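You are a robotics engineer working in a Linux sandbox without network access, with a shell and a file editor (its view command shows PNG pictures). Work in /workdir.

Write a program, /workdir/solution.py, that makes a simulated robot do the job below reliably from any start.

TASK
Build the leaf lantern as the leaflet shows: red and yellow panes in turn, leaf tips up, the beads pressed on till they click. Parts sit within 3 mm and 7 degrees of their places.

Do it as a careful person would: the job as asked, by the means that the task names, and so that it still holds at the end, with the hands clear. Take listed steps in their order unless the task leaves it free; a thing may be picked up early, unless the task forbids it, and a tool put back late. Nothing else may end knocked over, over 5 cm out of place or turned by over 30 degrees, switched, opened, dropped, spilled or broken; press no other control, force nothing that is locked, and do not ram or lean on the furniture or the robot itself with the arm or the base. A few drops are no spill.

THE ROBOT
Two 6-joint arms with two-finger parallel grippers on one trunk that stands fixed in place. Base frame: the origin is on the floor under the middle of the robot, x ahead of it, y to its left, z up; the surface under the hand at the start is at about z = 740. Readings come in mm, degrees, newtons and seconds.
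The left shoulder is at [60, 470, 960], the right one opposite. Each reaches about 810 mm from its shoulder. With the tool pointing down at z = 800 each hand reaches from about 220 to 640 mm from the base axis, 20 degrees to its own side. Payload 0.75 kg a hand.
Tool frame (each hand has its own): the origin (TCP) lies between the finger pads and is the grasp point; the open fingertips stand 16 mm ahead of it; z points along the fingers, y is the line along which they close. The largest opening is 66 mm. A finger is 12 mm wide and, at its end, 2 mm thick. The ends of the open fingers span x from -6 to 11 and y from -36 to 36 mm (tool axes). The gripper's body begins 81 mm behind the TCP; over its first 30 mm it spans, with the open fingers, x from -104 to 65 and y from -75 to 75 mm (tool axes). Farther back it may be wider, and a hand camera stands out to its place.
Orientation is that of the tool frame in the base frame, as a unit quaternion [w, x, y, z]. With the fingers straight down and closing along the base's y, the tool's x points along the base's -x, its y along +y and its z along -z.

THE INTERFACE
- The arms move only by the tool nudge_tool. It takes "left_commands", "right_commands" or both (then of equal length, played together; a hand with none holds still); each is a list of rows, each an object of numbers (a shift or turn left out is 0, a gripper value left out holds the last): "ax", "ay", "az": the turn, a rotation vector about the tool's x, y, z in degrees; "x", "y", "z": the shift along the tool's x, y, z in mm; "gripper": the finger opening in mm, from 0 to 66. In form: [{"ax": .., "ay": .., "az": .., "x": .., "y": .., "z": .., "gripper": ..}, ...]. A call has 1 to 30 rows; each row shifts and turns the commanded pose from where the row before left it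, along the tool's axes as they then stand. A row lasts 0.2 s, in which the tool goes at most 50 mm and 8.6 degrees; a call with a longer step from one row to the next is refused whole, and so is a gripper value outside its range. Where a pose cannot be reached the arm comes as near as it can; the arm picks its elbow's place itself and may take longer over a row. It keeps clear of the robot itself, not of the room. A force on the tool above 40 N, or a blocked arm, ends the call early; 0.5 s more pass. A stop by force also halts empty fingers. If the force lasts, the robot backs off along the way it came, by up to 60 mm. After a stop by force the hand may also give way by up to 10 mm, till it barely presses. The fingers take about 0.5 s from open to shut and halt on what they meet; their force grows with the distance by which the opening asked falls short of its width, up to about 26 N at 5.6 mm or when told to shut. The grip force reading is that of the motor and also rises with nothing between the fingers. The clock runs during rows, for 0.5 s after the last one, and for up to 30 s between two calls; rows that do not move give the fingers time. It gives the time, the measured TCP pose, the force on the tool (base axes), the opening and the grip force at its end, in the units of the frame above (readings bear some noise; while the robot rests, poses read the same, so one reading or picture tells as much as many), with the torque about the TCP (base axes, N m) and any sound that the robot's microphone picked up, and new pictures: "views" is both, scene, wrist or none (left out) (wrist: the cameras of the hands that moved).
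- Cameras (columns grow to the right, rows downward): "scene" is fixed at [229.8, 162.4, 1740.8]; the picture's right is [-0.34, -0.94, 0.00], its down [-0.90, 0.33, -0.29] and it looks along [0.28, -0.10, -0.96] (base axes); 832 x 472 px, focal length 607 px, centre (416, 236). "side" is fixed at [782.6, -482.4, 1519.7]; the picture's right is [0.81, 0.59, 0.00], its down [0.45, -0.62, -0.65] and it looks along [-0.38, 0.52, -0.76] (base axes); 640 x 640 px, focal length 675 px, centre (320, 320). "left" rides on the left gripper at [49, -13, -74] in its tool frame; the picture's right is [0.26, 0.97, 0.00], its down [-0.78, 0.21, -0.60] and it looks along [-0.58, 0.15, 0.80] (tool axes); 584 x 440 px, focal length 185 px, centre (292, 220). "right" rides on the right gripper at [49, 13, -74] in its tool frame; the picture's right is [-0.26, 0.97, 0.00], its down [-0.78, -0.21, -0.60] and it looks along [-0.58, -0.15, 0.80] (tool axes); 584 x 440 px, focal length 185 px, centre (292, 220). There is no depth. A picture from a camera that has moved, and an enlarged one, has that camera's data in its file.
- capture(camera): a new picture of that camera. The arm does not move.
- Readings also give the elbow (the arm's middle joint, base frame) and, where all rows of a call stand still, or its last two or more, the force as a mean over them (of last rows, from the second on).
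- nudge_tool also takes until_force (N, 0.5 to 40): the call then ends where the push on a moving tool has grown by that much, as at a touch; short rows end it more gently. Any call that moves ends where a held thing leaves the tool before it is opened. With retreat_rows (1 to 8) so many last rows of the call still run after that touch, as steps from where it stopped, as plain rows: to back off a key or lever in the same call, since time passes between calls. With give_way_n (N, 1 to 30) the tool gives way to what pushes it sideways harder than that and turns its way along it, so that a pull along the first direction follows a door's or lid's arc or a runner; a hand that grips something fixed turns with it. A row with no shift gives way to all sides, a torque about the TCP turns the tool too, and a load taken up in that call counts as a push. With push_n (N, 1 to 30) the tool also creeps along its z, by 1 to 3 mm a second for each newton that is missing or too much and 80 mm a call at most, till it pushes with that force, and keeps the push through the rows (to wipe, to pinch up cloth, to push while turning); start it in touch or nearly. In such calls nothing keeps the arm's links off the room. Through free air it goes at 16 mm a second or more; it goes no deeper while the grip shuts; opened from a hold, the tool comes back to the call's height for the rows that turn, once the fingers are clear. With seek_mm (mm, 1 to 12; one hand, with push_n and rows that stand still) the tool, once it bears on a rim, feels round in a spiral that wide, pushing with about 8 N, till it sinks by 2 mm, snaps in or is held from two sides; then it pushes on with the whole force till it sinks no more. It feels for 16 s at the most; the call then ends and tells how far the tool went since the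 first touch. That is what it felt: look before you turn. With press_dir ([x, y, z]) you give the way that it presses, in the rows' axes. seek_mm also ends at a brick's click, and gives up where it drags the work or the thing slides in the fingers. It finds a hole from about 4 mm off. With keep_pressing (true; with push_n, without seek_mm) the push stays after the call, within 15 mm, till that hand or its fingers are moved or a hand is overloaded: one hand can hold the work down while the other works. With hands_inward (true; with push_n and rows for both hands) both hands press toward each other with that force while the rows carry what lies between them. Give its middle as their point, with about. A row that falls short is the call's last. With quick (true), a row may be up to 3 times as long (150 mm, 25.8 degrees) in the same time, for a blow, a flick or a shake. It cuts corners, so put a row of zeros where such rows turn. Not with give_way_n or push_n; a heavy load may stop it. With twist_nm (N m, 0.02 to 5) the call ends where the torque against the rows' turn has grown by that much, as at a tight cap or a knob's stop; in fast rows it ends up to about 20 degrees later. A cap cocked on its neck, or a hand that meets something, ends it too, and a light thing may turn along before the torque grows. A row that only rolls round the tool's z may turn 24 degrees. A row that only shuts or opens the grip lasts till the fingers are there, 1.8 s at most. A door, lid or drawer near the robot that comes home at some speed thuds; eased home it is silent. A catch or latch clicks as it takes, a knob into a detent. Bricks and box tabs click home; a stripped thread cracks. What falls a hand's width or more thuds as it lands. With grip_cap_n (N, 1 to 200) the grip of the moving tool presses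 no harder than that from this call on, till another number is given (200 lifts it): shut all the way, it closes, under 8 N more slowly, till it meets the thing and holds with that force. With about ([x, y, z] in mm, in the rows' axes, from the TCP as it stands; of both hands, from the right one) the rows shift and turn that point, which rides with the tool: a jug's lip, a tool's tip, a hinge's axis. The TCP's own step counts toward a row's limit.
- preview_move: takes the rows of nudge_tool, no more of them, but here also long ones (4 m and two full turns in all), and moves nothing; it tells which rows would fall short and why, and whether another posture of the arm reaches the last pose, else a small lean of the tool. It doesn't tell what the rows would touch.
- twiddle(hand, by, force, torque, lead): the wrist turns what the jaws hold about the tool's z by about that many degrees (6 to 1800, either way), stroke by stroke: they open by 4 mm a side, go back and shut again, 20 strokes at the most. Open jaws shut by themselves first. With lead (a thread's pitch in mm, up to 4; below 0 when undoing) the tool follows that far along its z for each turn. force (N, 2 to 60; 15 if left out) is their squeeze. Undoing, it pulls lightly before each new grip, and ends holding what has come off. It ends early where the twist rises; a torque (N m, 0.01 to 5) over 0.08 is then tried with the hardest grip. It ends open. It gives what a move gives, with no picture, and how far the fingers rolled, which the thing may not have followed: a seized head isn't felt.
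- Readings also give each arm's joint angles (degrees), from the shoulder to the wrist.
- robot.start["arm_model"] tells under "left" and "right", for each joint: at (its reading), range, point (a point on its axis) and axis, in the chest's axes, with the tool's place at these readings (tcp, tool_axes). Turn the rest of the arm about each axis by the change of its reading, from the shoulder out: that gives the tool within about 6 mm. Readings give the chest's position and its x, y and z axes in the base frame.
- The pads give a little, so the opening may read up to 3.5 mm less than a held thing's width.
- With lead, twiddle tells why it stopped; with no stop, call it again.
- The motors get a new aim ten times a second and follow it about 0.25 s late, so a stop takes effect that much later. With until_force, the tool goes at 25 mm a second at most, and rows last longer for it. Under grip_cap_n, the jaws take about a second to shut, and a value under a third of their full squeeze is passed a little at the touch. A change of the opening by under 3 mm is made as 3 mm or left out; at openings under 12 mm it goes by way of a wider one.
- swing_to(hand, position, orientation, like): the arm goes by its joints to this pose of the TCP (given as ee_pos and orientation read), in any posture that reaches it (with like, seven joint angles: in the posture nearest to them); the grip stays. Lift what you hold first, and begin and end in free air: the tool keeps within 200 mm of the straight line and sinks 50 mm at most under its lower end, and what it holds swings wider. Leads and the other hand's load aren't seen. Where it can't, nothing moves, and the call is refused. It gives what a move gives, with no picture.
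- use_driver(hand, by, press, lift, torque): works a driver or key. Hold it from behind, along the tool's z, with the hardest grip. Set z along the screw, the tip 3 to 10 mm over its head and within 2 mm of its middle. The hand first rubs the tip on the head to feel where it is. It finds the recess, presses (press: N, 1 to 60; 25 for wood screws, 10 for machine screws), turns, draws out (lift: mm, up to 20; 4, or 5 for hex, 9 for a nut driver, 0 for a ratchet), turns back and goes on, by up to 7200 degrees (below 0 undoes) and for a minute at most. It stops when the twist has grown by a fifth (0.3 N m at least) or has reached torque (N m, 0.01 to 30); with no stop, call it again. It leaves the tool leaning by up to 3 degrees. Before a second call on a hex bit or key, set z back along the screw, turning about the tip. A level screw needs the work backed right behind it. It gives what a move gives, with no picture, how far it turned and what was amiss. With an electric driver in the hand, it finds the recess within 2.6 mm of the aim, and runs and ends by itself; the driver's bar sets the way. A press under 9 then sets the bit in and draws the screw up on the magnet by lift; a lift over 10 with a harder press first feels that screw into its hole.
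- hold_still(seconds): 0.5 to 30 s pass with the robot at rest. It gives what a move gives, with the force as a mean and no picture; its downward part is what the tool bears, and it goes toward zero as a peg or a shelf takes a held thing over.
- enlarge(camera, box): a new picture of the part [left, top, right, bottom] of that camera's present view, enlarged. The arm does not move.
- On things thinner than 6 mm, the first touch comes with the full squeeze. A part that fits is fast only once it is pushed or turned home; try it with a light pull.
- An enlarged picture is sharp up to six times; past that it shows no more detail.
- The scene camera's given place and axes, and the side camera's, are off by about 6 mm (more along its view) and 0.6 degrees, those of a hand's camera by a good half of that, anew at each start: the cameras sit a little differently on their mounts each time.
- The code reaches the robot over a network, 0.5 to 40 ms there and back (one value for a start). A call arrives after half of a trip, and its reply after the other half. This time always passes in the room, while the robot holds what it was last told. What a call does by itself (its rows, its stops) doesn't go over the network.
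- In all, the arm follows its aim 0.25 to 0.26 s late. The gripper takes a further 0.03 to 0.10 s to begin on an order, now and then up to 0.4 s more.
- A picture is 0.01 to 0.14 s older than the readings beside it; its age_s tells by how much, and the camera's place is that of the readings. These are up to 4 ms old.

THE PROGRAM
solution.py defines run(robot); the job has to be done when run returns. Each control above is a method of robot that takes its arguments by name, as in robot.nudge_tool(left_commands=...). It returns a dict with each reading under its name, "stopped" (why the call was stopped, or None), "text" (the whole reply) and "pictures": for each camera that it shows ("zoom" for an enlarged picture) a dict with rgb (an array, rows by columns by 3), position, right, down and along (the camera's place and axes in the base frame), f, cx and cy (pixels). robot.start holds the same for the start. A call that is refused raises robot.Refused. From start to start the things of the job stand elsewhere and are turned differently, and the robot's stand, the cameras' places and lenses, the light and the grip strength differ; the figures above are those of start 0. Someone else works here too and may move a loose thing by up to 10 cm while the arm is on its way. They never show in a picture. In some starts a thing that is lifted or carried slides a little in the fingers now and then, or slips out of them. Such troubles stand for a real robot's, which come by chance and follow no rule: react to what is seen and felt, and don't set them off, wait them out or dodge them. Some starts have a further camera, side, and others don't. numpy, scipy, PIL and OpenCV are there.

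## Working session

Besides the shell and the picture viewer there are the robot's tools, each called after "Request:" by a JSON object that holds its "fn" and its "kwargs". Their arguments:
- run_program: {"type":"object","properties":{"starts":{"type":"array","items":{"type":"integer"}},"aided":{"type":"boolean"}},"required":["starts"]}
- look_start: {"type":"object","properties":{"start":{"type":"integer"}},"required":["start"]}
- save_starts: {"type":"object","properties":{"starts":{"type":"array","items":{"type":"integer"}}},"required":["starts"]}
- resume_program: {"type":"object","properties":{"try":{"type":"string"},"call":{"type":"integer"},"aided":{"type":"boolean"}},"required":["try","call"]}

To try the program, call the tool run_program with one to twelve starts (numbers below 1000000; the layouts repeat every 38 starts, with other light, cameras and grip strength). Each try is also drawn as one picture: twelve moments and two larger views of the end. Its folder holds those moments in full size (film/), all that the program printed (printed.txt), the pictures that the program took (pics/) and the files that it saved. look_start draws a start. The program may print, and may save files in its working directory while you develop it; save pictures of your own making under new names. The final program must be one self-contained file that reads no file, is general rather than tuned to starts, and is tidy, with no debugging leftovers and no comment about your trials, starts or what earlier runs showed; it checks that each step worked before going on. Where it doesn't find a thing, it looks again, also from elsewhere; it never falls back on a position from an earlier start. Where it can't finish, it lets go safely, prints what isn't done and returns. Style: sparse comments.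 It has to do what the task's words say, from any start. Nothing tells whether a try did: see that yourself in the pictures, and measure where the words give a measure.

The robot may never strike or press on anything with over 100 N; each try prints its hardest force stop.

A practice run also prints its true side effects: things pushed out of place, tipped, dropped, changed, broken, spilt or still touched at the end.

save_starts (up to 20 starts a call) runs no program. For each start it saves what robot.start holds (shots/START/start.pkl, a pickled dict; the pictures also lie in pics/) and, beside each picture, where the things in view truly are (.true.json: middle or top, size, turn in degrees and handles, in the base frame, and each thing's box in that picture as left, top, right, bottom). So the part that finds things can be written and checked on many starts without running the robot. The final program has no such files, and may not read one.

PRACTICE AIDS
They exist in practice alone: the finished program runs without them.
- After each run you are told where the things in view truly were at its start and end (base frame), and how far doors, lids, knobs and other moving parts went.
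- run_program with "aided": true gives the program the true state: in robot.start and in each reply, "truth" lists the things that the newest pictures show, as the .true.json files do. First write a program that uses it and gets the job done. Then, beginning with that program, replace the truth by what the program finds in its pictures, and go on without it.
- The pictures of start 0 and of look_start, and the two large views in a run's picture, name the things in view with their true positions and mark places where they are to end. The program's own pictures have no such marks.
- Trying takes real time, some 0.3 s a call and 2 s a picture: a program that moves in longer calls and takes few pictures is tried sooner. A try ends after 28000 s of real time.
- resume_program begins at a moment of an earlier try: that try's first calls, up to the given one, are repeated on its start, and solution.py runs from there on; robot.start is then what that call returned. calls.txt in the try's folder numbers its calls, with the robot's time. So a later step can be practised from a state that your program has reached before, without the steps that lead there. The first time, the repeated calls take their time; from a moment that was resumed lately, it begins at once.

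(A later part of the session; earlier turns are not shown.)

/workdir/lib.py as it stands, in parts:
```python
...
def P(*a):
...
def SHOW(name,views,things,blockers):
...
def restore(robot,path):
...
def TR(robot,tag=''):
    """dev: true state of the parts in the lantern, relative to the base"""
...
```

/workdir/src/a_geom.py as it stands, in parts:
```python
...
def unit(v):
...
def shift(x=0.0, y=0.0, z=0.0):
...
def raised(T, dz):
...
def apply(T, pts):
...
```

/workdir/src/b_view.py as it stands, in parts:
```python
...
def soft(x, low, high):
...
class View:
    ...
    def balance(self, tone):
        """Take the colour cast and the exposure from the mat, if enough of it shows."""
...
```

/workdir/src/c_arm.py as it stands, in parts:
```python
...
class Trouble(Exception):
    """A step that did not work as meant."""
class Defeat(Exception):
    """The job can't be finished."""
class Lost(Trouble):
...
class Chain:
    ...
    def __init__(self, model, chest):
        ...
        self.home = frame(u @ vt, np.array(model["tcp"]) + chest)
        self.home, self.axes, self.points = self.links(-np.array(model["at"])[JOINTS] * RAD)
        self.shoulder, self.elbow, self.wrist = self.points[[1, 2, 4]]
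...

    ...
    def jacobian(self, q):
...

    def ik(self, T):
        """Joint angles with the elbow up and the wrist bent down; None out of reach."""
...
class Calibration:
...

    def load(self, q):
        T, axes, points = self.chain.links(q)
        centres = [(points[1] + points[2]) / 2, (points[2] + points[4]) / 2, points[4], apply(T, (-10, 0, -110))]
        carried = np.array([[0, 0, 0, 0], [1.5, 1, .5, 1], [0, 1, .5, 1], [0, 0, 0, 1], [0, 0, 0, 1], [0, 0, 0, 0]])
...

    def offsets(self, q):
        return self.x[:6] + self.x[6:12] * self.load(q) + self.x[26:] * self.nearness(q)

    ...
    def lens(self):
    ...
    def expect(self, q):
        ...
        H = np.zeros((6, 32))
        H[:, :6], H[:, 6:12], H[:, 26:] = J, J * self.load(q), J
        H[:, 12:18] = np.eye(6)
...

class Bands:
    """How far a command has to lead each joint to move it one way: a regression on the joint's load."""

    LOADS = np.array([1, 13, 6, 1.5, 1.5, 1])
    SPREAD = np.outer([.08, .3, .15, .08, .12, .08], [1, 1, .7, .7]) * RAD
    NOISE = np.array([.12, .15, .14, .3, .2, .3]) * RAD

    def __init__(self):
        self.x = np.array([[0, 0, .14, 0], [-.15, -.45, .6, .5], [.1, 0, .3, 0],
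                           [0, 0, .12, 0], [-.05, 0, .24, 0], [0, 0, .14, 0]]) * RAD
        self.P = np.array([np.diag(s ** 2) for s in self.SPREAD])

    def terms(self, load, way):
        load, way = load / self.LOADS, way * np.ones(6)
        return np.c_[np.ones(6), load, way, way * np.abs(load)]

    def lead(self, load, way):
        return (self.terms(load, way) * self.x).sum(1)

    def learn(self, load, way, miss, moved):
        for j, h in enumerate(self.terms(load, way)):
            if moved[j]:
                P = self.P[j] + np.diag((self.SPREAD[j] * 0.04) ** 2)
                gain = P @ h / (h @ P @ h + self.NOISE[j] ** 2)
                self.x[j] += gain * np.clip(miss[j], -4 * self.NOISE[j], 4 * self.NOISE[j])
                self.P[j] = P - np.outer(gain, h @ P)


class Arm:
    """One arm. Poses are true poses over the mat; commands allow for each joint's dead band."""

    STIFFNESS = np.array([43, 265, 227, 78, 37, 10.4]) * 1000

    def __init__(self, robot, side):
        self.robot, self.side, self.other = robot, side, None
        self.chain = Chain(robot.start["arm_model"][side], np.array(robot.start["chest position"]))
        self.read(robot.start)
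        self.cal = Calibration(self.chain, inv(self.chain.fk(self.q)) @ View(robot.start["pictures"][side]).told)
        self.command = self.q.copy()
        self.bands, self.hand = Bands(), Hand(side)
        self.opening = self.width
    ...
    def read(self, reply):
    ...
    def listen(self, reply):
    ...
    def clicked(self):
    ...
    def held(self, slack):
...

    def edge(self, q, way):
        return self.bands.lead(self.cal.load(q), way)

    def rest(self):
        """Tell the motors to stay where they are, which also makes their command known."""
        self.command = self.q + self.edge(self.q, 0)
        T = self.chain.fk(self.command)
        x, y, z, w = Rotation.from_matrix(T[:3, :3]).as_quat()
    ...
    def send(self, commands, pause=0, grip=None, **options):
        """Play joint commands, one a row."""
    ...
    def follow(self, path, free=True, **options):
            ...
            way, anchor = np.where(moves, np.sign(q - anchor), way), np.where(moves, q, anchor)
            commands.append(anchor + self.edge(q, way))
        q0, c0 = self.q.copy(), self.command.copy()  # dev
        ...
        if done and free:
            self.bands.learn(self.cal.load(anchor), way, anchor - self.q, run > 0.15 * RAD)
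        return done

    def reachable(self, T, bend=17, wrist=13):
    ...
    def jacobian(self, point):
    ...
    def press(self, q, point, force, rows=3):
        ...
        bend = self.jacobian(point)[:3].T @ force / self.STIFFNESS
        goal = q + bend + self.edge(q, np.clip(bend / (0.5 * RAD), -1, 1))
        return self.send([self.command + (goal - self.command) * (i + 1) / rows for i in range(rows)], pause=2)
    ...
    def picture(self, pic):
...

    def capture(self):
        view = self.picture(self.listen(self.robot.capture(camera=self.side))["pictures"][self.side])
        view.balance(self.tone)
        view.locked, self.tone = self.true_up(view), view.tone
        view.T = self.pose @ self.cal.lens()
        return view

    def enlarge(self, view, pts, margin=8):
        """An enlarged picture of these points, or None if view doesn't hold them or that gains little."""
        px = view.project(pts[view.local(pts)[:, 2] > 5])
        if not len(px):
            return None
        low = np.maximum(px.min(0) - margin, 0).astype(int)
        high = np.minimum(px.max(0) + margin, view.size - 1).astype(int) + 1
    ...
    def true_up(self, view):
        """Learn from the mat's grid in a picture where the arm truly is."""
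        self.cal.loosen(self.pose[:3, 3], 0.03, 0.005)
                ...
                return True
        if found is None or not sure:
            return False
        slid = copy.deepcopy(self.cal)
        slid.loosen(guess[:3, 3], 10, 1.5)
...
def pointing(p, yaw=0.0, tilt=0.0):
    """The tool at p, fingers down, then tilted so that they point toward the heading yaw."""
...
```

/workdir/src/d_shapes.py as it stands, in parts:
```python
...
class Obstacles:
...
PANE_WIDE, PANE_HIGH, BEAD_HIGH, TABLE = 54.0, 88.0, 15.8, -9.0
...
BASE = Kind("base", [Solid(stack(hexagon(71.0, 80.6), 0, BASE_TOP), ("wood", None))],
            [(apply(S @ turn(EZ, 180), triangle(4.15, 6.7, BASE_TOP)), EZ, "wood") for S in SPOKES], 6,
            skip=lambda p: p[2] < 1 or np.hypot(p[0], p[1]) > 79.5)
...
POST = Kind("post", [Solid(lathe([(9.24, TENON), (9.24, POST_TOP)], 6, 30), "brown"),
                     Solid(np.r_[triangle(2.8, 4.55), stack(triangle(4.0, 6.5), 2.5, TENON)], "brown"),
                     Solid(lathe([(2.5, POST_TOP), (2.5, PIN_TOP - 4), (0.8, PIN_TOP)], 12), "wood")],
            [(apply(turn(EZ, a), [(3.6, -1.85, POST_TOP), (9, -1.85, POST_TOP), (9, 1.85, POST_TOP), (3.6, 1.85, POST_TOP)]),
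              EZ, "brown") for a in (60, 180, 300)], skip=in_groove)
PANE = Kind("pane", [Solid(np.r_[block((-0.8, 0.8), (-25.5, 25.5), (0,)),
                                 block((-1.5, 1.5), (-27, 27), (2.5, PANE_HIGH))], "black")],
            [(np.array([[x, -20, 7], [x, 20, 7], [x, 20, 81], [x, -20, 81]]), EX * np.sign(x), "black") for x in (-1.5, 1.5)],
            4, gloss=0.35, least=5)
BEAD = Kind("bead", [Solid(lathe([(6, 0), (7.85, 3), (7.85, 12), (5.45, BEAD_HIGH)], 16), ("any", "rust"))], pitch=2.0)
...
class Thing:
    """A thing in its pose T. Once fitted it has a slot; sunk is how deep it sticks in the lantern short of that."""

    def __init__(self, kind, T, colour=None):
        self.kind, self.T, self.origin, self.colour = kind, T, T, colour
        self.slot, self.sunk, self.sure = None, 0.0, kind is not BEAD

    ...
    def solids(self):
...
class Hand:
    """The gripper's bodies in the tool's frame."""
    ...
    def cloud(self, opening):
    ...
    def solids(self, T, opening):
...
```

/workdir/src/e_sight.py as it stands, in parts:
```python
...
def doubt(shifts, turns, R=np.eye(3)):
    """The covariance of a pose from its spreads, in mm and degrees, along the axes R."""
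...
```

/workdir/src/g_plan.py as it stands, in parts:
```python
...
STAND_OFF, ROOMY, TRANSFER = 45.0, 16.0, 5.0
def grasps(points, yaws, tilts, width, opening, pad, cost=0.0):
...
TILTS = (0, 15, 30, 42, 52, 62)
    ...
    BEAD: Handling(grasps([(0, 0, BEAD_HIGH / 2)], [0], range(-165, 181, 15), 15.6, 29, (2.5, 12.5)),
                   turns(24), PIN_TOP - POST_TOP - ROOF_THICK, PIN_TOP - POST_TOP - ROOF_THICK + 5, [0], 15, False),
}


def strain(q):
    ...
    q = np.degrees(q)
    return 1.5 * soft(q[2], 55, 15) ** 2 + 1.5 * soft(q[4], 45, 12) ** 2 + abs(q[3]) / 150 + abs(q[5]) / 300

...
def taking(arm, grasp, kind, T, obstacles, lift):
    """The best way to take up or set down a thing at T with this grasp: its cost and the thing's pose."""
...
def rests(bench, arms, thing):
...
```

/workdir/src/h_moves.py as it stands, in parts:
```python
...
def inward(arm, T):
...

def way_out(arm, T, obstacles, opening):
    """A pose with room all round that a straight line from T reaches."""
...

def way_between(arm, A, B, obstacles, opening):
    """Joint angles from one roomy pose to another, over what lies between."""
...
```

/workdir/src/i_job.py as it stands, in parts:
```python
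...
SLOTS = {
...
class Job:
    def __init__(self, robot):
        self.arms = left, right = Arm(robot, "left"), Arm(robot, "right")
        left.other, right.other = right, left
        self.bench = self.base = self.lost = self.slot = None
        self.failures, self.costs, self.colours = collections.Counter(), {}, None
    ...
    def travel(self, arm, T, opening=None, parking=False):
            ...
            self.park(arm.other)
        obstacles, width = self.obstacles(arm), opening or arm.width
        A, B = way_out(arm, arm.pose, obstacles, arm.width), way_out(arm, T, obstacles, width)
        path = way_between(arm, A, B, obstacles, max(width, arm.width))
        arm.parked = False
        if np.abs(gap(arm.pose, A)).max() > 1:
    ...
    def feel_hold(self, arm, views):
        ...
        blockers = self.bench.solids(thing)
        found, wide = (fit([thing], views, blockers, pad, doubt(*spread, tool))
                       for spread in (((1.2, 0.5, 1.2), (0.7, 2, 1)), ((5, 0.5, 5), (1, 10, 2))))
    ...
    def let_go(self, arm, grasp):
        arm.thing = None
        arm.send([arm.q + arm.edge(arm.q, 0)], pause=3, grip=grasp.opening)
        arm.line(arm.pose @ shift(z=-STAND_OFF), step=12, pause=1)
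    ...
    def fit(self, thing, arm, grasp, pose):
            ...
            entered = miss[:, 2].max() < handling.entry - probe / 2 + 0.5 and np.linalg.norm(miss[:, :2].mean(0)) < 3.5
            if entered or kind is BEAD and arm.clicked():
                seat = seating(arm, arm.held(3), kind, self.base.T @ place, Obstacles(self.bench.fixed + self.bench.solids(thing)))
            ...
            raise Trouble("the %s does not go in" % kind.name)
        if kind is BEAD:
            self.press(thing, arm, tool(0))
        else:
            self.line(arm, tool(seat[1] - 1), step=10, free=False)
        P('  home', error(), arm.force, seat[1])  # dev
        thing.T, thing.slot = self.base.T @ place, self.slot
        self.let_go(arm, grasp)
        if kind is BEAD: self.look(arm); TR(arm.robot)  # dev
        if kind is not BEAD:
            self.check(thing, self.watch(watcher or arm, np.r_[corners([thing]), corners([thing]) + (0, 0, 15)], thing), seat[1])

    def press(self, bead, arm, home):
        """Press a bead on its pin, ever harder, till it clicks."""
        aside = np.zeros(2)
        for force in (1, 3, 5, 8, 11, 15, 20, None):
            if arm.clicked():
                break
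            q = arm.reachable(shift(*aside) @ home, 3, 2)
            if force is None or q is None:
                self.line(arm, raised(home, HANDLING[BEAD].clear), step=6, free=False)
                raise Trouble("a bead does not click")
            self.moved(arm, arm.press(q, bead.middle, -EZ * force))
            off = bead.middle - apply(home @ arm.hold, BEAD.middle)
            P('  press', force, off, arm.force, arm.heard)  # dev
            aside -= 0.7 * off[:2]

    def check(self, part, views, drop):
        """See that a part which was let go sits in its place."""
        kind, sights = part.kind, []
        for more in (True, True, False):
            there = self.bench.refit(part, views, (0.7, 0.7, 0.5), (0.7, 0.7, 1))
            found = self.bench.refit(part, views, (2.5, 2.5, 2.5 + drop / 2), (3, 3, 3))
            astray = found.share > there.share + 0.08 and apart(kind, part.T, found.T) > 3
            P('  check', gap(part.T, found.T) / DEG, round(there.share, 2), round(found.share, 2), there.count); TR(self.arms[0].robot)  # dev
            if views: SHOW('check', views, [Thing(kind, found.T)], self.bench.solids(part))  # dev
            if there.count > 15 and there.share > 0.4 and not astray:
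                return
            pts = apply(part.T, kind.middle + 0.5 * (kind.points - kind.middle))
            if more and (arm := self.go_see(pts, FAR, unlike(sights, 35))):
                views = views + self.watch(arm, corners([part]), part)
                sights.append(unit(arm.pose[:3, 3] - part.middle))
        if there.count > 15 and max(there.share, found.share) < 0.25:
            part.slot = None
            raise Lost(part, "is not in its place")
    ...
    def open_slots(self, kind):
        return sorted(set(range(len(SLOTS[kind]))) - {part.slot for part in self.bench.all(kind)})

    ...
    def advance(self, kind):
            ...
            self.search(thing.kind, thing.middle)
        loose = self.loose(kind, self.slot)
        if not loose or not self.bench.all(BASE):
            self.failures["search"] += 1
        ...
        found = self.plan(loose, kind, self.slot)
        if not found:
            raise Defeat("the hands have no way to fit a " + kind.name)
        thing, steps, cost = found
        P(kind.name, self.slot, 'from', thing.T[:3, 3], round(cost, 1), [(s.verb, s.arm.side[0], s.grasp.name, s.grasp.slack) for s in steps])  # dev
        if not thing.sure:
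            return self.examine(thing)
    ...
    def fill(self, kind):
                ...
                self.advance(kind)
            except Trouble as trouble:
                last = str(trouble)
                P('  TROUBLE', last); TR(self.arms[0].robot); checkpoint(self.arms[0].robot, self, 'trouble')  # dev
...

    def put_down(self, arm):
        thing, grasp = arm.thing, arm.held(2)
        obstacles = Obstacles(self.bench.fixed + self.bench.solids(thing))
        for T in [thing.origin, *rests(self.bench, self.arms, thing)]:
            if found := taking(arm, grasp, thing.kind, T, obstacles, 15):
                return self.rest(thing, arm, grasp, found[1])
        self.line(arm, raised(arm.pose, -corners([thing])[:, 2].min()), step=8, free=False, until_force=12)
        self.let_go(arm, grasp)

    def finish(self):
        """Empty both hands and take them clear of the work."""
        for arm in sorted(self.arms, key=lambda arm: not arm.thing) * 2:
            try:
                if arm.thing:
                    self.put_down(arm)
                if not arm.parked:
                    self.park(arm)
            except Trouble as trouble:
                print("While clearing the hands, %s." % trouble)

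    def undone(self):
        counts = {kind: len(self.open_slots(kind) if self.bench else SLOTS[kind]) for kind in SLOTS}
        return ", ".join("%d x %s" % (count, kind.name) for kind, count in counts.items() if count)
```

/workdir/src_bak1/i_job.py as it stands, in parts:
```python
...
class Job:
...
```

```bash
cd /workdir; cat > t24.py <<'E'
from lib import *
import glob
D=[]
for run in sorted(glob.glob('runs/02[34]_*')):
    M=pickle.load(open(run+'/moves.pkl','rb')); job=restore(None,sorted(glob.glob(run+'/ck_*'))[0])
    for arm in job.arms:
        D.append([(m,np.linalg.inv(arm.chain.jacobian(m[9])[1]),arm.chain.jacobian(m[9])[1]) for m in M if m[0]==arm.side and m[1] and np.abs(m[10]-m[6]).max()<5*RAD])
B=Bands()
def test(s_t=1.0,s_r=0.0,q_t=0.05,q_r=0.0,q_b=0.04,ns=1.0,rad_noise=0.0):
    E=[];C=[];EL=[]
    for moves in D:
        x=np.r_[B.x.ravel(),np.zeros(6)]; sp=np.r_[B.SPREAD.ravel(),[s_t]*3,[s_r*RAD]*3]; Pm=np.diag(sp**2); Q=np.diag(np.r_[B.SPREAD.ravel()*q_b,[q_t]*3,[q_r*RAD]*3]**2)
        for (side,free,n,pause,q0,c0,anchor,way,run_,cmd,q1,load,J,call),Ji,Jc in moves:
            h=B.terms(load,way); H=np.c_[block_diag(*h),-Ji]; mv=run_>0.15*RAD
            e=(cmd-q1)-H@x
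            E.append(np.where(mv,e,np.nan)/RAD); C.append(Jc[:3]@(e*mv)); EL.append(np.degrees(anchor[2]))
            Pm=Pm+Q; H=H[mv]; e=e[mv]
            if not mv.any(): continue
            S=H@Pm@H.T+np.diag((ns*B.NOISE[mv])**2)+rad_noise**2*Ji[mv,:3]@Ji[mv,:3].T
            K=np.linalg.solve(S,H@Pm).T; sd=np.sqrt(np.diag(S)); x=x+K@np.clip(e,-3*sd,3*sd); Pm=Pm-K@H@Pm
    E=np.array(E);C=np.array(C);EL=np.array(EL)
    return np.sqrt(np.nanmean(np.minimum(E**2,1.5**2),0)), 'elbow<35', np.sqrt(np.nanmean(np.minimum(E[EL<35]**2,3**2),0))[[1,2,4]], 'xyz',np.sqrt(np.mean(np.minimum(C**2,16),0))
print('old',*test(0,0,0,0))
for kw in (dict(),dict(q_t=0.1),dict(q_t=0.02),dict(q_t=.05,q_b=0.02),dict(q_t=.05,q_b=0.01),dict(s_r=.3,q_r=.01,q_b=.02),dict(s_r=.3,q_r=.03,q_b=.02),dict(q_b=.02,rad_noise=.3),dict(q_b=.02,rad_noise=.3,ns=1.5,q_t=.1),dict(q_b=.04,rad_noise=.2,ns=1.5,q_t=.1)): print(kw,*test(**kw))
E
python3 t24.py
```

```text
old [0.14 0.29 0.48 0.25 0.34 0.3 ] elbow<35 [0.6  1.02 0.66] xyz [0.91 0.87 1.79]
{} [0.13 0.27 0.44 0.24 0.31 0.26] elbow<35 [0.48 0.86 0.55] xyz [0.83 0.83 1.69]
{'q_t': 0.1} [0.14 0.27 0.44 0.24 0.31 0.26] elbow<35 [0.47 0.86 0.54] xyz [0.83 0.84 1.68]
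{'q_t': 0.02} [0.14 0.28 0.45 0.24 0.32 0.27] elbow<35 [0.51 0.91 0.58] xyz [0.85 0.84 1.72]
{'q_t': 0.05, 'q_b': 0.02} [0.13 0.27 0.44 0.24 0.31 0.27] elbow<35 [0.47 0.85 0.55] xyz [0.83 0.84 1.69]
{'q_t': 0.05, 'q_b': 0.01} [0.14 0.27 0.44 0.24 0.31 0.27] elbow<35 [0.47 0.85 0.54] xyz [0.84 0.84 1.7 ]
{'s_r': 0.3, 'q_r': 0.01, 'q_b': 0.02} [0.13 0.28 0.44 0.23 0.31 0.27] elbow<35 [0.49 0.87 0.56] xyz [0.82 0.81 1.69]
{'s_r': 0.3, 'q_r': 0.03, 'q_b': 0.02} [0.14 0.27 0.44 0.24 0.33 0.27] elbow<35 [0.49 0.87 0.57] xyz [0.83 0.81 1.67]
{'q_b': 0.02, 'rad_noise': 0.3} [0.13 0.27 0.43 0.24 0.31 0.26] elbow<35 [0.49 0.87 0.55] xyz [0.82 0.83 1.66]
{'q_b': 0.02, 'rad_noise': 0.3, 'ns': 1.5, 'q_t': 0.1} [0.13 0.27 0.43 0.25 0.31 0.26] elbow<35 [0.49 0.85 0.55] xyz [0.84 0.85 1.71]
{'q_b': 0.04, 'rad_noise': 0.2, 'ns': 1.5, 'q_t': 0.1} [0.13 0.27 0.43 0.25 0.31 0.26] elbow<35 [0.48 0.85 0.55] xyz [0.83 0.84 1.71]
```

```bash
cd /workdir; python3 - <<'E'
s=open('t24.py').read()
s=s.replace("rad_noise=0.0):","rad_noise=0.0,strays=0):")
s=s.replace("            Pm=Pm+Q; H=H[mv]","""            if strays:
                st=(run_==0)&(np.abs(q1-q0)>strays*RAD)&(way==0); w2=np.where(st,np.sign(q1-q0),way); mv=mv|st
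                H=np.c_[block_diag(*B.terms(load,w2)),-Ji]; e=(cmd-q1)-H@x
            Pm=Pm+Q; H=H[mv]""")
s=s[:s.index('for kw in')]+"""
for kw in (dict(q_b=.03,q_t=.1,rad_noise=.25),dict(q_b=.03,q_t=.1,rad_noise=.25,strays=.2),dict(q_b=.03,q_t=.1,rad_noise=.25,strays=.4),dict(q_b=.03,q_t=.2,rad_noise=.25,strays=.3),dict(q_b=.06,q_t=.2,rad_noise=.25,strays=.3)): print(kw,*test(**kw))
"""
open('t24.py','w').write(s)
E
python3 t24.py
```

```text
old [0.14 0.29 0.48 0.25 0.34 0.3 ] elbow<35 [0.6  1.02 0.66] xyz [0.91 0.87 1.79]
{'q_b': 0.03, 'q_t': 0.1, 'rad_noise': 0.25} [0.13 0.27 0.43 0.24 0.31 0.26] elbow<35 [0.47 0.85 0.54] xyz [0.82 0.83 1.65]
{'q_b': 0.03, 'q_t': 0.1, 'rad_noise': 0.25, 'strays': 0.2} [0.13 0.27 0.44 0.24 0.31 0.26] elbow<35 [0.48 0.86 0.54] xyz [0.83 0.83 1.7 ]
{'q_b': 0.03, 'q_t': 0.1, 'rad_noise': 0.25, 'strays': 0.4} [0.13 0.27 0.44 0.24 0.31 0.26] elbow<35 [0.48 0.85 0.54] xyz [0.82 0.83 1.67]
{'q_b': 0.03, 'q_t': 0.2, 'rad_noise': 0.25, 'strays': 0.3} [0.14 0.27 0.45 0.24 0.31 0.27] elbow<35 [0.49 0.87 0.54] xyz [0.84 0.85 1.69]
{'q_b': 0.06, 'q_t': 0.2, 'rad_noise': 0.25, 'strays': 0.3} [0.14 0.27 0.45 0.24 0.31 0.27] elbow<35 [0.5  0.87 0.54] xyz [0.83 0.84 1.69]
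```

```bash
cd /workdir; cat > sub.py <<'E'
def sub(f,a,b,n=1):
    p='/workdir/src/'+f; s=open(p).read(); assert s.count(a)==n,(f,s.count(a),a); open(p,'w').write(s.replace(a,b))
def between(f,a,b,new):
    """replace from the start of a up to (not including) b"""
    p='/workdir/src/'+f; s=open(p).read(); assert s.count(a)==1,(f,s.count(a),a); i=s.index(a); j=s.index(b,i) if b else len(s); open(p,'w').write(s[:i]+new+s[j:])
E
python3 - <<'E'
from sub import *
between('c_arm.py','class Bands:','class Arm:','''class Bands:
    """Kalman filter for how far a command has to lead each joint to move it one way.

    State: four terms a joint 0:24 (a constant, its load, and its friction without and with load), and a shift
    of the whole command 24:27.
    """

    LOADS = np.array([1, 13, 6, 1.5, 1.5, 1])
    SPREAD = np.outer([.08, .3, .15, .08, .12, .08], [1, 1, .7, .7]).ravel() * RAD
    NOISE = np.array([.12, .15, .14, .3, .2, .3]) * RAD

    def __init__(self, cal):
        self.chain, self.load = cal.chain, cal.load
        self.x = np.r_[0, 0, .14, 0, -.15, -.45, .6, .5, .1, 0, .3, 0, 0, 0, .12, 0, -.05, 0, .24, 0, 0, 0, .14, 0, 0, 0, 0] * RAD
        self.P = np.diag(np.r_[self.SPREAD, 1, 1, 1] ** 2)

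    def restart(self):
        self.x[24:], self.P = 0, block_diag(self.P[:24, :24], np.eye(3))

    def terms(self, q, way):
        load, way = self.load(q) / self.LOADS, way * np.ones(6)
        own = np.c_[np.ones(6), load, way, way * np.abs(load)]
        return np.c_[(np.eye(6)[:, :, None] * own).reshape(6, 24), np.linalg.pinv(self.chain.jacobian(q)[1])[:, :3]]

    def lead(self, q, way):
        return self.terms(q, way) @ self.x

    def learn(self, q, way, lead, moved):
        H = self.terms(q, way)[moved]
        self.P += np.diag(np.r_[self.SPREAD * 0.03, 0.1, 0.1, 0.1] ** 2)
        S = H @ self.P @ H.T + np.diag(self.NOISE[moved] ** 2) + H[:, 24:] @ H[:, 24:].T / 16
        gain, limit = np.linalg.solve(S, H @ self.P).T, 3 * np.sqrt(np.diag(S))
        self.x += gain @ np.clip(lead[moved] - H @ self.x, -limit, limit)
        self.P -= gain @ H @ self.P
        self.P = (self.P + self.P.T) / 2


''')
sub('c_arm.py','self.bands, self.hand = Bands(), Hand(side)','self.bands, self.hand = Bands(self.cal), Hand(side)')
sub('c_arm.py','''    def edge(self, q, way):
        return self.bands.lead(self.cal.load(q), way)

''','')
sub('c_arm.py','''        self.command = self.q + self.edge(self.q, 0)
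''','''        self.bands.restart()
        self.command = self.q + self.bands.lead(self.q, 0)
''')
sub('c_arm.py','commands.append(anchor + self.edge(q, way))','commands.append(anchor + self.bands.lead(q, way))')
sub('c_arm.py','''            self.bands.learn(self.cal.load(anchor), way, anchor - self.q, run > 0.15 * RAD)
''','''            strayed = (way == 0) & (np.abs(self.q - anchor) > 0.4 * RAD)
            way = np.where(strayed, np.sign(self.q - anchor), way)
            self.bands.learn(anchor, way, self.command - self.q, strayed | (run > 0.15 * RAD))
''')
sub('c_arm.py','goal = q + bend + self.edge(q, np.clip(bend / (0.5 * RAD), -1, 1))','goal = q + bend + self.bands.lead(q, np.clip(bend / (0.5 * RAD), -1, 1))')
sub('i_job.py','arm.send([arm.q + arm.edge(arm.q, 0)], pause=3, grip=grasp.opening)','arm.send([arm.q + arm.bands.lead(arm.q, 0)], pause=3, grip=grasp.opening)')
# retake a picture that disagrees with the readings
between('c_arm.py','    def capture(self):','    def enlarge(self','''    def capture(self):
        """A picture; a second one after a pause if the first is at odds with the readings."""
        for first in (True, False):
            view = self.picture(self.listen(self.robot.capture(camera=self.side))["pictures"][self.side])
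            view.balance(self.tone)
            view.locked, self.tone = self.true_up(view), view.tone
            if not first or view.locked is not False:
                break
            self.send([], pause=2)
        view.T = self.pose @ self.cal.lens()
        return view

''')
sub('c_arm.py','''        """Learn from the mat's grid in a picture where the arm truly is."""''','''        """Learn from the mat's grid in a picture where the arm truly is. None if it isn't seen, False if it is at odds."""''')
sub('c_arm.py','''        if found is None or not sure:
            return False
''','''        if found is None or not sure:
            return None
''')
sub('g_plan.py','return 1.5 * soft(q[2], 55, 15) ** 2','return 2.5 * soft(q[2], 55, 15) ** 2')
# way out with the opening that is to come
between('h_moves.py','def way_out(','def way_between(','''def way_out(arm, T, obstacles, opening, later):
    """A pose that a straight line from T reaches, with room all round also for the later opening."""
    def roomy(pose):
        return all(room(arm, pose, obstacles, width) >= ROOMY for width in {opening, later})

    if roomy(T):
        return T
    start = room(arm, T, obstacles, opening)
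    ways = [EZ, -T[:3, 2]] + [unit(EZ + k * inward(arm, T)) for k in (0.4, 1, 2.5)]
    for slack in (0, 3):
        for way in ways:
            for far in range(6, 220, 6):
                end = shift(*way * far) @ T
                if room(arm, end, obstacles, opening) < min(start, 4) - 0.5 - slack or arm.reachable(end, 9, 7) is None:
                    break
                if roomy(end):
                    return end
    raise Trouble("the %s hand has no free way" % arm.side)


''')
sub('i_job.py','''        obstacles, width = self.obstacles(arm), opening or arm.width
        A, B = way_out(arm, arm.pose, obstacles, arm.width), way_out(arm, T, obstacles, width)
        path = way_between(arm, A, B, obstacles, max(width, arm.width))
''','''        obstacles, width = self.obstacles(arm), arm.width if opening is None else opening
        widest = max(width, arm.width)
        A, B = way_out(arm, arm.pose, obstacles, arm.width, widest), way_out(arm, T, obstacles, width, widest)
        path = way_between(arm, A, B, obstacles, widest)
''')
E
grep -n 'edge(' src/*.py; grep -n 'cal = slid' -B8 src/c_arm.py
```

```text
441-        slid = copy.deepcopy(self.cal)
442-        slid.loosen(guess[:3, 3], 10, 1.5)
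443-        P('  mat?', gap(guess, found[0]) / DEG, self.cal.surprise)  # dev
444-        if not slid.learn(view.q, *found, gate=25):
445-            return False
446-        self.other.cal.x[12:18] += slid.x[12:18] - self.cal.x[12:18]
447-        self.other.cal.loosen(guess[:3, 3], 0.5, 0.15)
448-        P('  MAT SLID', (slid.x[12:18] - self.cal.x[12:18]) / DEG)  # dev
449:        self.cal = slid
```

```bash
cd /workdir; python3 - <<'E'
from sub import *
# load belongs to the chain
s=open('src/c_arm.py').read()
i=s.index('    def load(self, q):'); j=s.index('    def offsets(self, q):')
body=s[i:j]; s=s[:i]+s[j:]
body=body.replace('self.chain.links','self.links').replace('    def load(self, q):\n','    def load(self, q):\n        """Roughly the torque of gravity on each joint."""\n')
s=s.replace('    def ik(self, T):',body+'    def ik(self, T):')
s=s.replace('self.cal.load(','self.chain.load(').replace('self.x[6:12] * self.load(q)','self.x[6:12] * self.chain.load(q)').replace('J * self.load(q)','J * self.chain.load(q)')
s=s.replace('''    def __init__(self, cal):
        self.chain, self.load = cal.chain, cal.load
''','''    def __init__(self, chain):
        self.chain = chain
''').replace('load, way = self.load(q) / self.LOADS','load, way = self.chain.load(q) / self.LOADS').replace('Bands(self.cal)','Bands(self.chain)')
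open('src/c_arm.py','w').write(s)

sub('d_shapes.py','''    """A thing in its pose T. Once fitted it has a slot; sunk is how deep it sticks in the lantern short of that."""''',
'''    """A thing in its pose T. Once fitted it has a slot, and it is fast unless it has yet to click.

    sunk is how deep it sticks in the lantern short of a slot; sure is whether it is known which way up it is.
    """''')
sub('d_shapes.py','self.slot, self.sunk, self.sure = None, 0.0, kind is not BEAD','self.slot, self.fast, self.sunk, self.sure = None, True, 0.0, kind is not BEAD')
sub('g_plan.py','''ROOF_THICK + 5, [0], 15, False),
}
''','''ROOF_THICK + 5, [0, 2, 4], 15, False),
}
POKES = [poke for tilt in TILTS for poke in grasps([(0, 0, BEAD_HIGH)], [0], [tilt], 0, 0, (6 if tilt else 2, 16))]
''')
sub('i_job.py','''        left.other, right.other = right, left
''','''        left.other, right.other, right.heard = right, left, left.heard
''')
between('i_job.py','        found, wide = (fit([thing], views, blockers, pad','''        P('  hold\'''','''        fall = np.r_[EZ - tool[2, 1] * tool[:3, 1], 0, 0, 0]
        found = fit([thing], views, blockers, pad, doubt((1.2, 0.5, 1.2), (0.7, 2, 1), tool))
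        wide = fit([thing], views, blockers, pad, doubt((2.5, 0.5, 2.5), (1, 10, 2), tool) + 20 * np.outer(fall, fall))
        if wide.share > max(found.share + 0.06, 0.4) and wide.count > found.count / 2:
            found = wide
''')
sub('i_job.py','''aside), step=4, free=False)
            P('  probe\'''','''aside), step=4, free=False, pause=1)
            P('  probe\'''')
sub('i_job.py','if entered or kind is BEAD and arm.clicked():','if entered or arm.clicked():')
between('i_job.py','''        if kind is BEAD:
            self.press(thing''','    def check(self','''        self.line(arm, tool(seat[1] - 1), step=10, free=False)
        P('  home', error(), arm.force, seat[1])  # dev
        thing.T, thing.slot = self.base.T @ place, self.slot
        self.let_go(arm, grasp)
        thing.fast = kind is not BEAD or arm.clicked()
        if kind is not BEAD:
            self.check(thing, self.watch(watcher or arm, np.r_[corners([thing]), corners([thing]) + (0, 0, 15)], thing), seat[1])

    def click(self, bead):
        """Press a bead home with the tips of the shut fingers, ever harder till it clicks."""
        obstacles = Obstacles(self.bench.fixed + self.bench.solids(bead))
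        ways = [(found[0] + poke.cost + arm.parked + self.failures["click", arm, poke.name], arm, poke, found[1])
                for arm in self.arms for poke in POKES if (found := taking(arm, poke, BEAD, bead.T, obstacles, 20))]
        if not ways or self.failures["click"] > 4:
            raise Defeat("a bead could not be pressed home")
        _, arm, poke, pose = min(ways, key=lambda way: way[0])
        self.failures.update(["click", ("click", arm, poke.name)])
        place, tip = inv(self.base.T) @ pose @ poke.pose, apply(inv(poke.pose), (0, 0, BEAD_HIGH))
        P('click', arm.side, poke.name)  # dev
        self.travel(arm, raised(self.base.T @ place, 20), 0)
        self.feel_lantern(self.look(arm, corners([bead]) - (0, 0, 8)))
        home = self.base.T @ place
        self.line(arm, raised(home, 6), step=6)
        off = self.settle(arm, raised(home, 4), tip, (0.8, 1.5, 2))
        P('  over', round(off, 2), apply(arm.pose, tip) - apply(home, tip))  # dev
        aside = np.zeros(3)
        for force in (2, 5, 8, 11, 15, 20, 25):
            q = arm.reachable(shift(*aside - 0.2 * force * inward(arm, home)) @ home, 3, 2)
            if q is None or not arm.press(q, apply(home, tip), -EZ * force):
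                break
            off = apply(arm.pose, tip) - apply(home, tip)
            P('  press', force, off, arm.force, arm.heard)  # dev
            if arm.clicked() or off[2] < -4:
                break
            aside[:2] -= 0.5 * off[:2]
        SHOW('pressed', self.look(arm, corners([bead])), [bead], []); TR(arm.robot)  # dev
        bead.fast = arm.clicked()
        self.line(arm, raised(home, 20), step=6, free=False, pause=1)
        if not bead.fast:
            self.check(bead, self.watch(arm, corners([bead]) - (0, 0, 8), bead), 0)

''')
sub('i_job.py','{part.slot for part in self.bench.all(kind)})','{part.slot for part in self.bench.all(kind) if part.fast})')
sub('i_job.py','''        loose = self.loose(kind, self.slot)
        if not loose or''','''        for part in self.bench.all(kind):
            if part.slot == self.slot and self.bench.all(BASE):
                return self.click(part)
        loose = self.loose(kind, self.slot)
        if not loose or''')
sub('i_job.py','''        if not found:
            raise Defeat("the hands have no way''','''        if not found:
            for arm in self.arms:
                if arm.thing:
                    return self.put_down(arm)
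            raise Defeat("the hands have no way''')
between('i_job.py','    def put_down(self','    def finish(self','''    def put_down(self, arm):
        """Set what the arm holds back in its place or on a free part of the mat, upright if that can be done."""
        thing, grasp = arm.thing, arm.held(2)
        obstacles, spots = Obstacles(self.bench.fixed + self.bench.solids(thing)), list(rests(self.bench, self.arms, thing))
        for T in [thing.origin] + spots * (thing.kind not in (POST, PANE)):
            if found := taking(arm, grasp, thing.kind, T, obstacles, 15):
                return self.rest(thing, arm, grasp, found[1])
        pts, ways = np.r_[arm.hand.cloud(grasp.opening).pts, apply(arm.hold, thing.kind.points)], []
        for spot, yaw, tilt in itertools.product({(*T[:2, 3], 0) for T in spots}, ALL_ROUND, range(-60, 61, 15)):
            tool = pointing(spot, yaw, tilt)
            tool = raised(tool, 2 - apply(tool, pts)[:, 2].min())
            if arm.reachable(tool) is not None and room(arm, raised(tool, 5), obstacles, grasp.opening) > 4:
                ways.append((apply(tool @ arm.hold, thing.kind.middle)[2], tool))
        if not ways:
            raise Defeat("there is no free place for the " + thing.kind.name)
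        tool = min(ways, key=lambda way: way[0])[1]
        self.travel(arm, raised(tool, 15))
        self.line(arm, tool, step=4, free=False)
        self.let_go(arm, grasp)
        raise Lost(thing, "was laid aside")

''')
sub('i_job.py','''            except Trouble as trouble:
                print("While''','''            except (Trouble, Defeat) as trouble:
                print("While''')
E
python3 build.py dev; python3 -c "
from lib import *
job=restore(None,'runs/024_start53/ck_0752.pkl')
bead=[b for b in job.bench.all(BEAD) if b.slot is not None][0]
for k in range(6):
    T=job.base.T@SLOTS[BEAD][k]; ob=Obstacles(job.bench.fixed+job.bench.solids(bead))
    print(k,[(a.side[0],p.name[2],round(f[0]+p.cost,1)) for a in job.arms for p in POKES if (f:=taking(a,p,BEAD,T,ob,20))])
"
```

```text
22 lines
0 [('l', 0, np.float64(0.6)), ('l', 15, np.float64(0.3)), ('l', 30, np.float64(0.8)), ('l', 42, np.float64(1.6)), ('l', 52, np.float64(2.4)), ('l', 62, np.float64(2.5))]
1 [('l', 0, np.float64(0.1)), ('l', 15, np.float64(0.3)), ('l', 30, np.float64(0.9)), ('l', 42, np.float64(1.6)), ('l', 52, np.float64(2.4)), ('l', 62, np.float64(2.4))]
2 [('l', 0, np.float64(0.0)), ('l', 15, np.float64(0.3)), ('l', 30, np.float64(1.0)), ('l', 42, np.float64(1.6)), ('l', 52, np.float64(2.0)), ('l', 62, np.float64(2.4))]
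3 [('l', 0, np.float64(0.0)), ('l', 15, np.float64(0.3)), ('l', 30, np.float64(0.9)), ('l', 42, np.float64(1.6)), ('l', 52, np.float64(2.0)), ('l', 62, np.float64(2.4))]
4 [('l', 0, np.float64(0.5)), ('l', 15, np.float64(0.3)), ('l', 30, np.float64(0.7)), ('l', 42, np.float64(1.6)), ('l', 52, np.float64(2.0)), ('l', 62, np.float64(2.4))]
5 [('l', 15, np.float64(0.3)), ('l', 30, np.float64(0.7)), ('l', 42, np.float64(1.5)), ('l', 52, np.float64(2.0)), ('l', 62, np.float64(2.4))]
```

```bash
cd /workdir; ls; wc -l src/*.py solution.py; ls runs | tail -20
```

```text
__pycache__
a.txt
b.txt
build.py
dev.py
lib.py
log.txt
mont.py
pics
plot.py
runs
shots
show.py
solution.py
src
src_bak1
src_bak2
start0
sub.py
summ.py
t1.py
t10.py
t11.py
t12.py
t13.py
t14.py
t15.py
t16.py
t17.py
t18.py
t19.py
t2.py
t20.py
t21.py
t22.py
t23.py
t24.py
t3.py
t4.py
t5.py
t6.py
t7.py
t8.py
t9.py
t_fit.py
t_fr.py
t_g2.py
t_g3.py
t_g4.py
t_grid.py
t_hand.py
t_rect.py
    92 src/a_geom.py
   202 src/b_view.py
   456 src/c_arm.py
   220 src/d_shapes.py
   138 src/e_sight.py
   145 src/f_bench.py
   223 src/g_plan.py
    84 src/h_moves.py
   579 src/i_job.py
    15 src/z_main.py
    22 solution.py
  2176 total
017_start4
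018_start4
018_start8
018_start9
019_start4
020_start9
021_start11
021_start16
021_start7
022_start11
023_start42
023_start45
023_start47
023_start54
024_start38
024_start46
024_start49
024_start53
024_start83
024_start85
```

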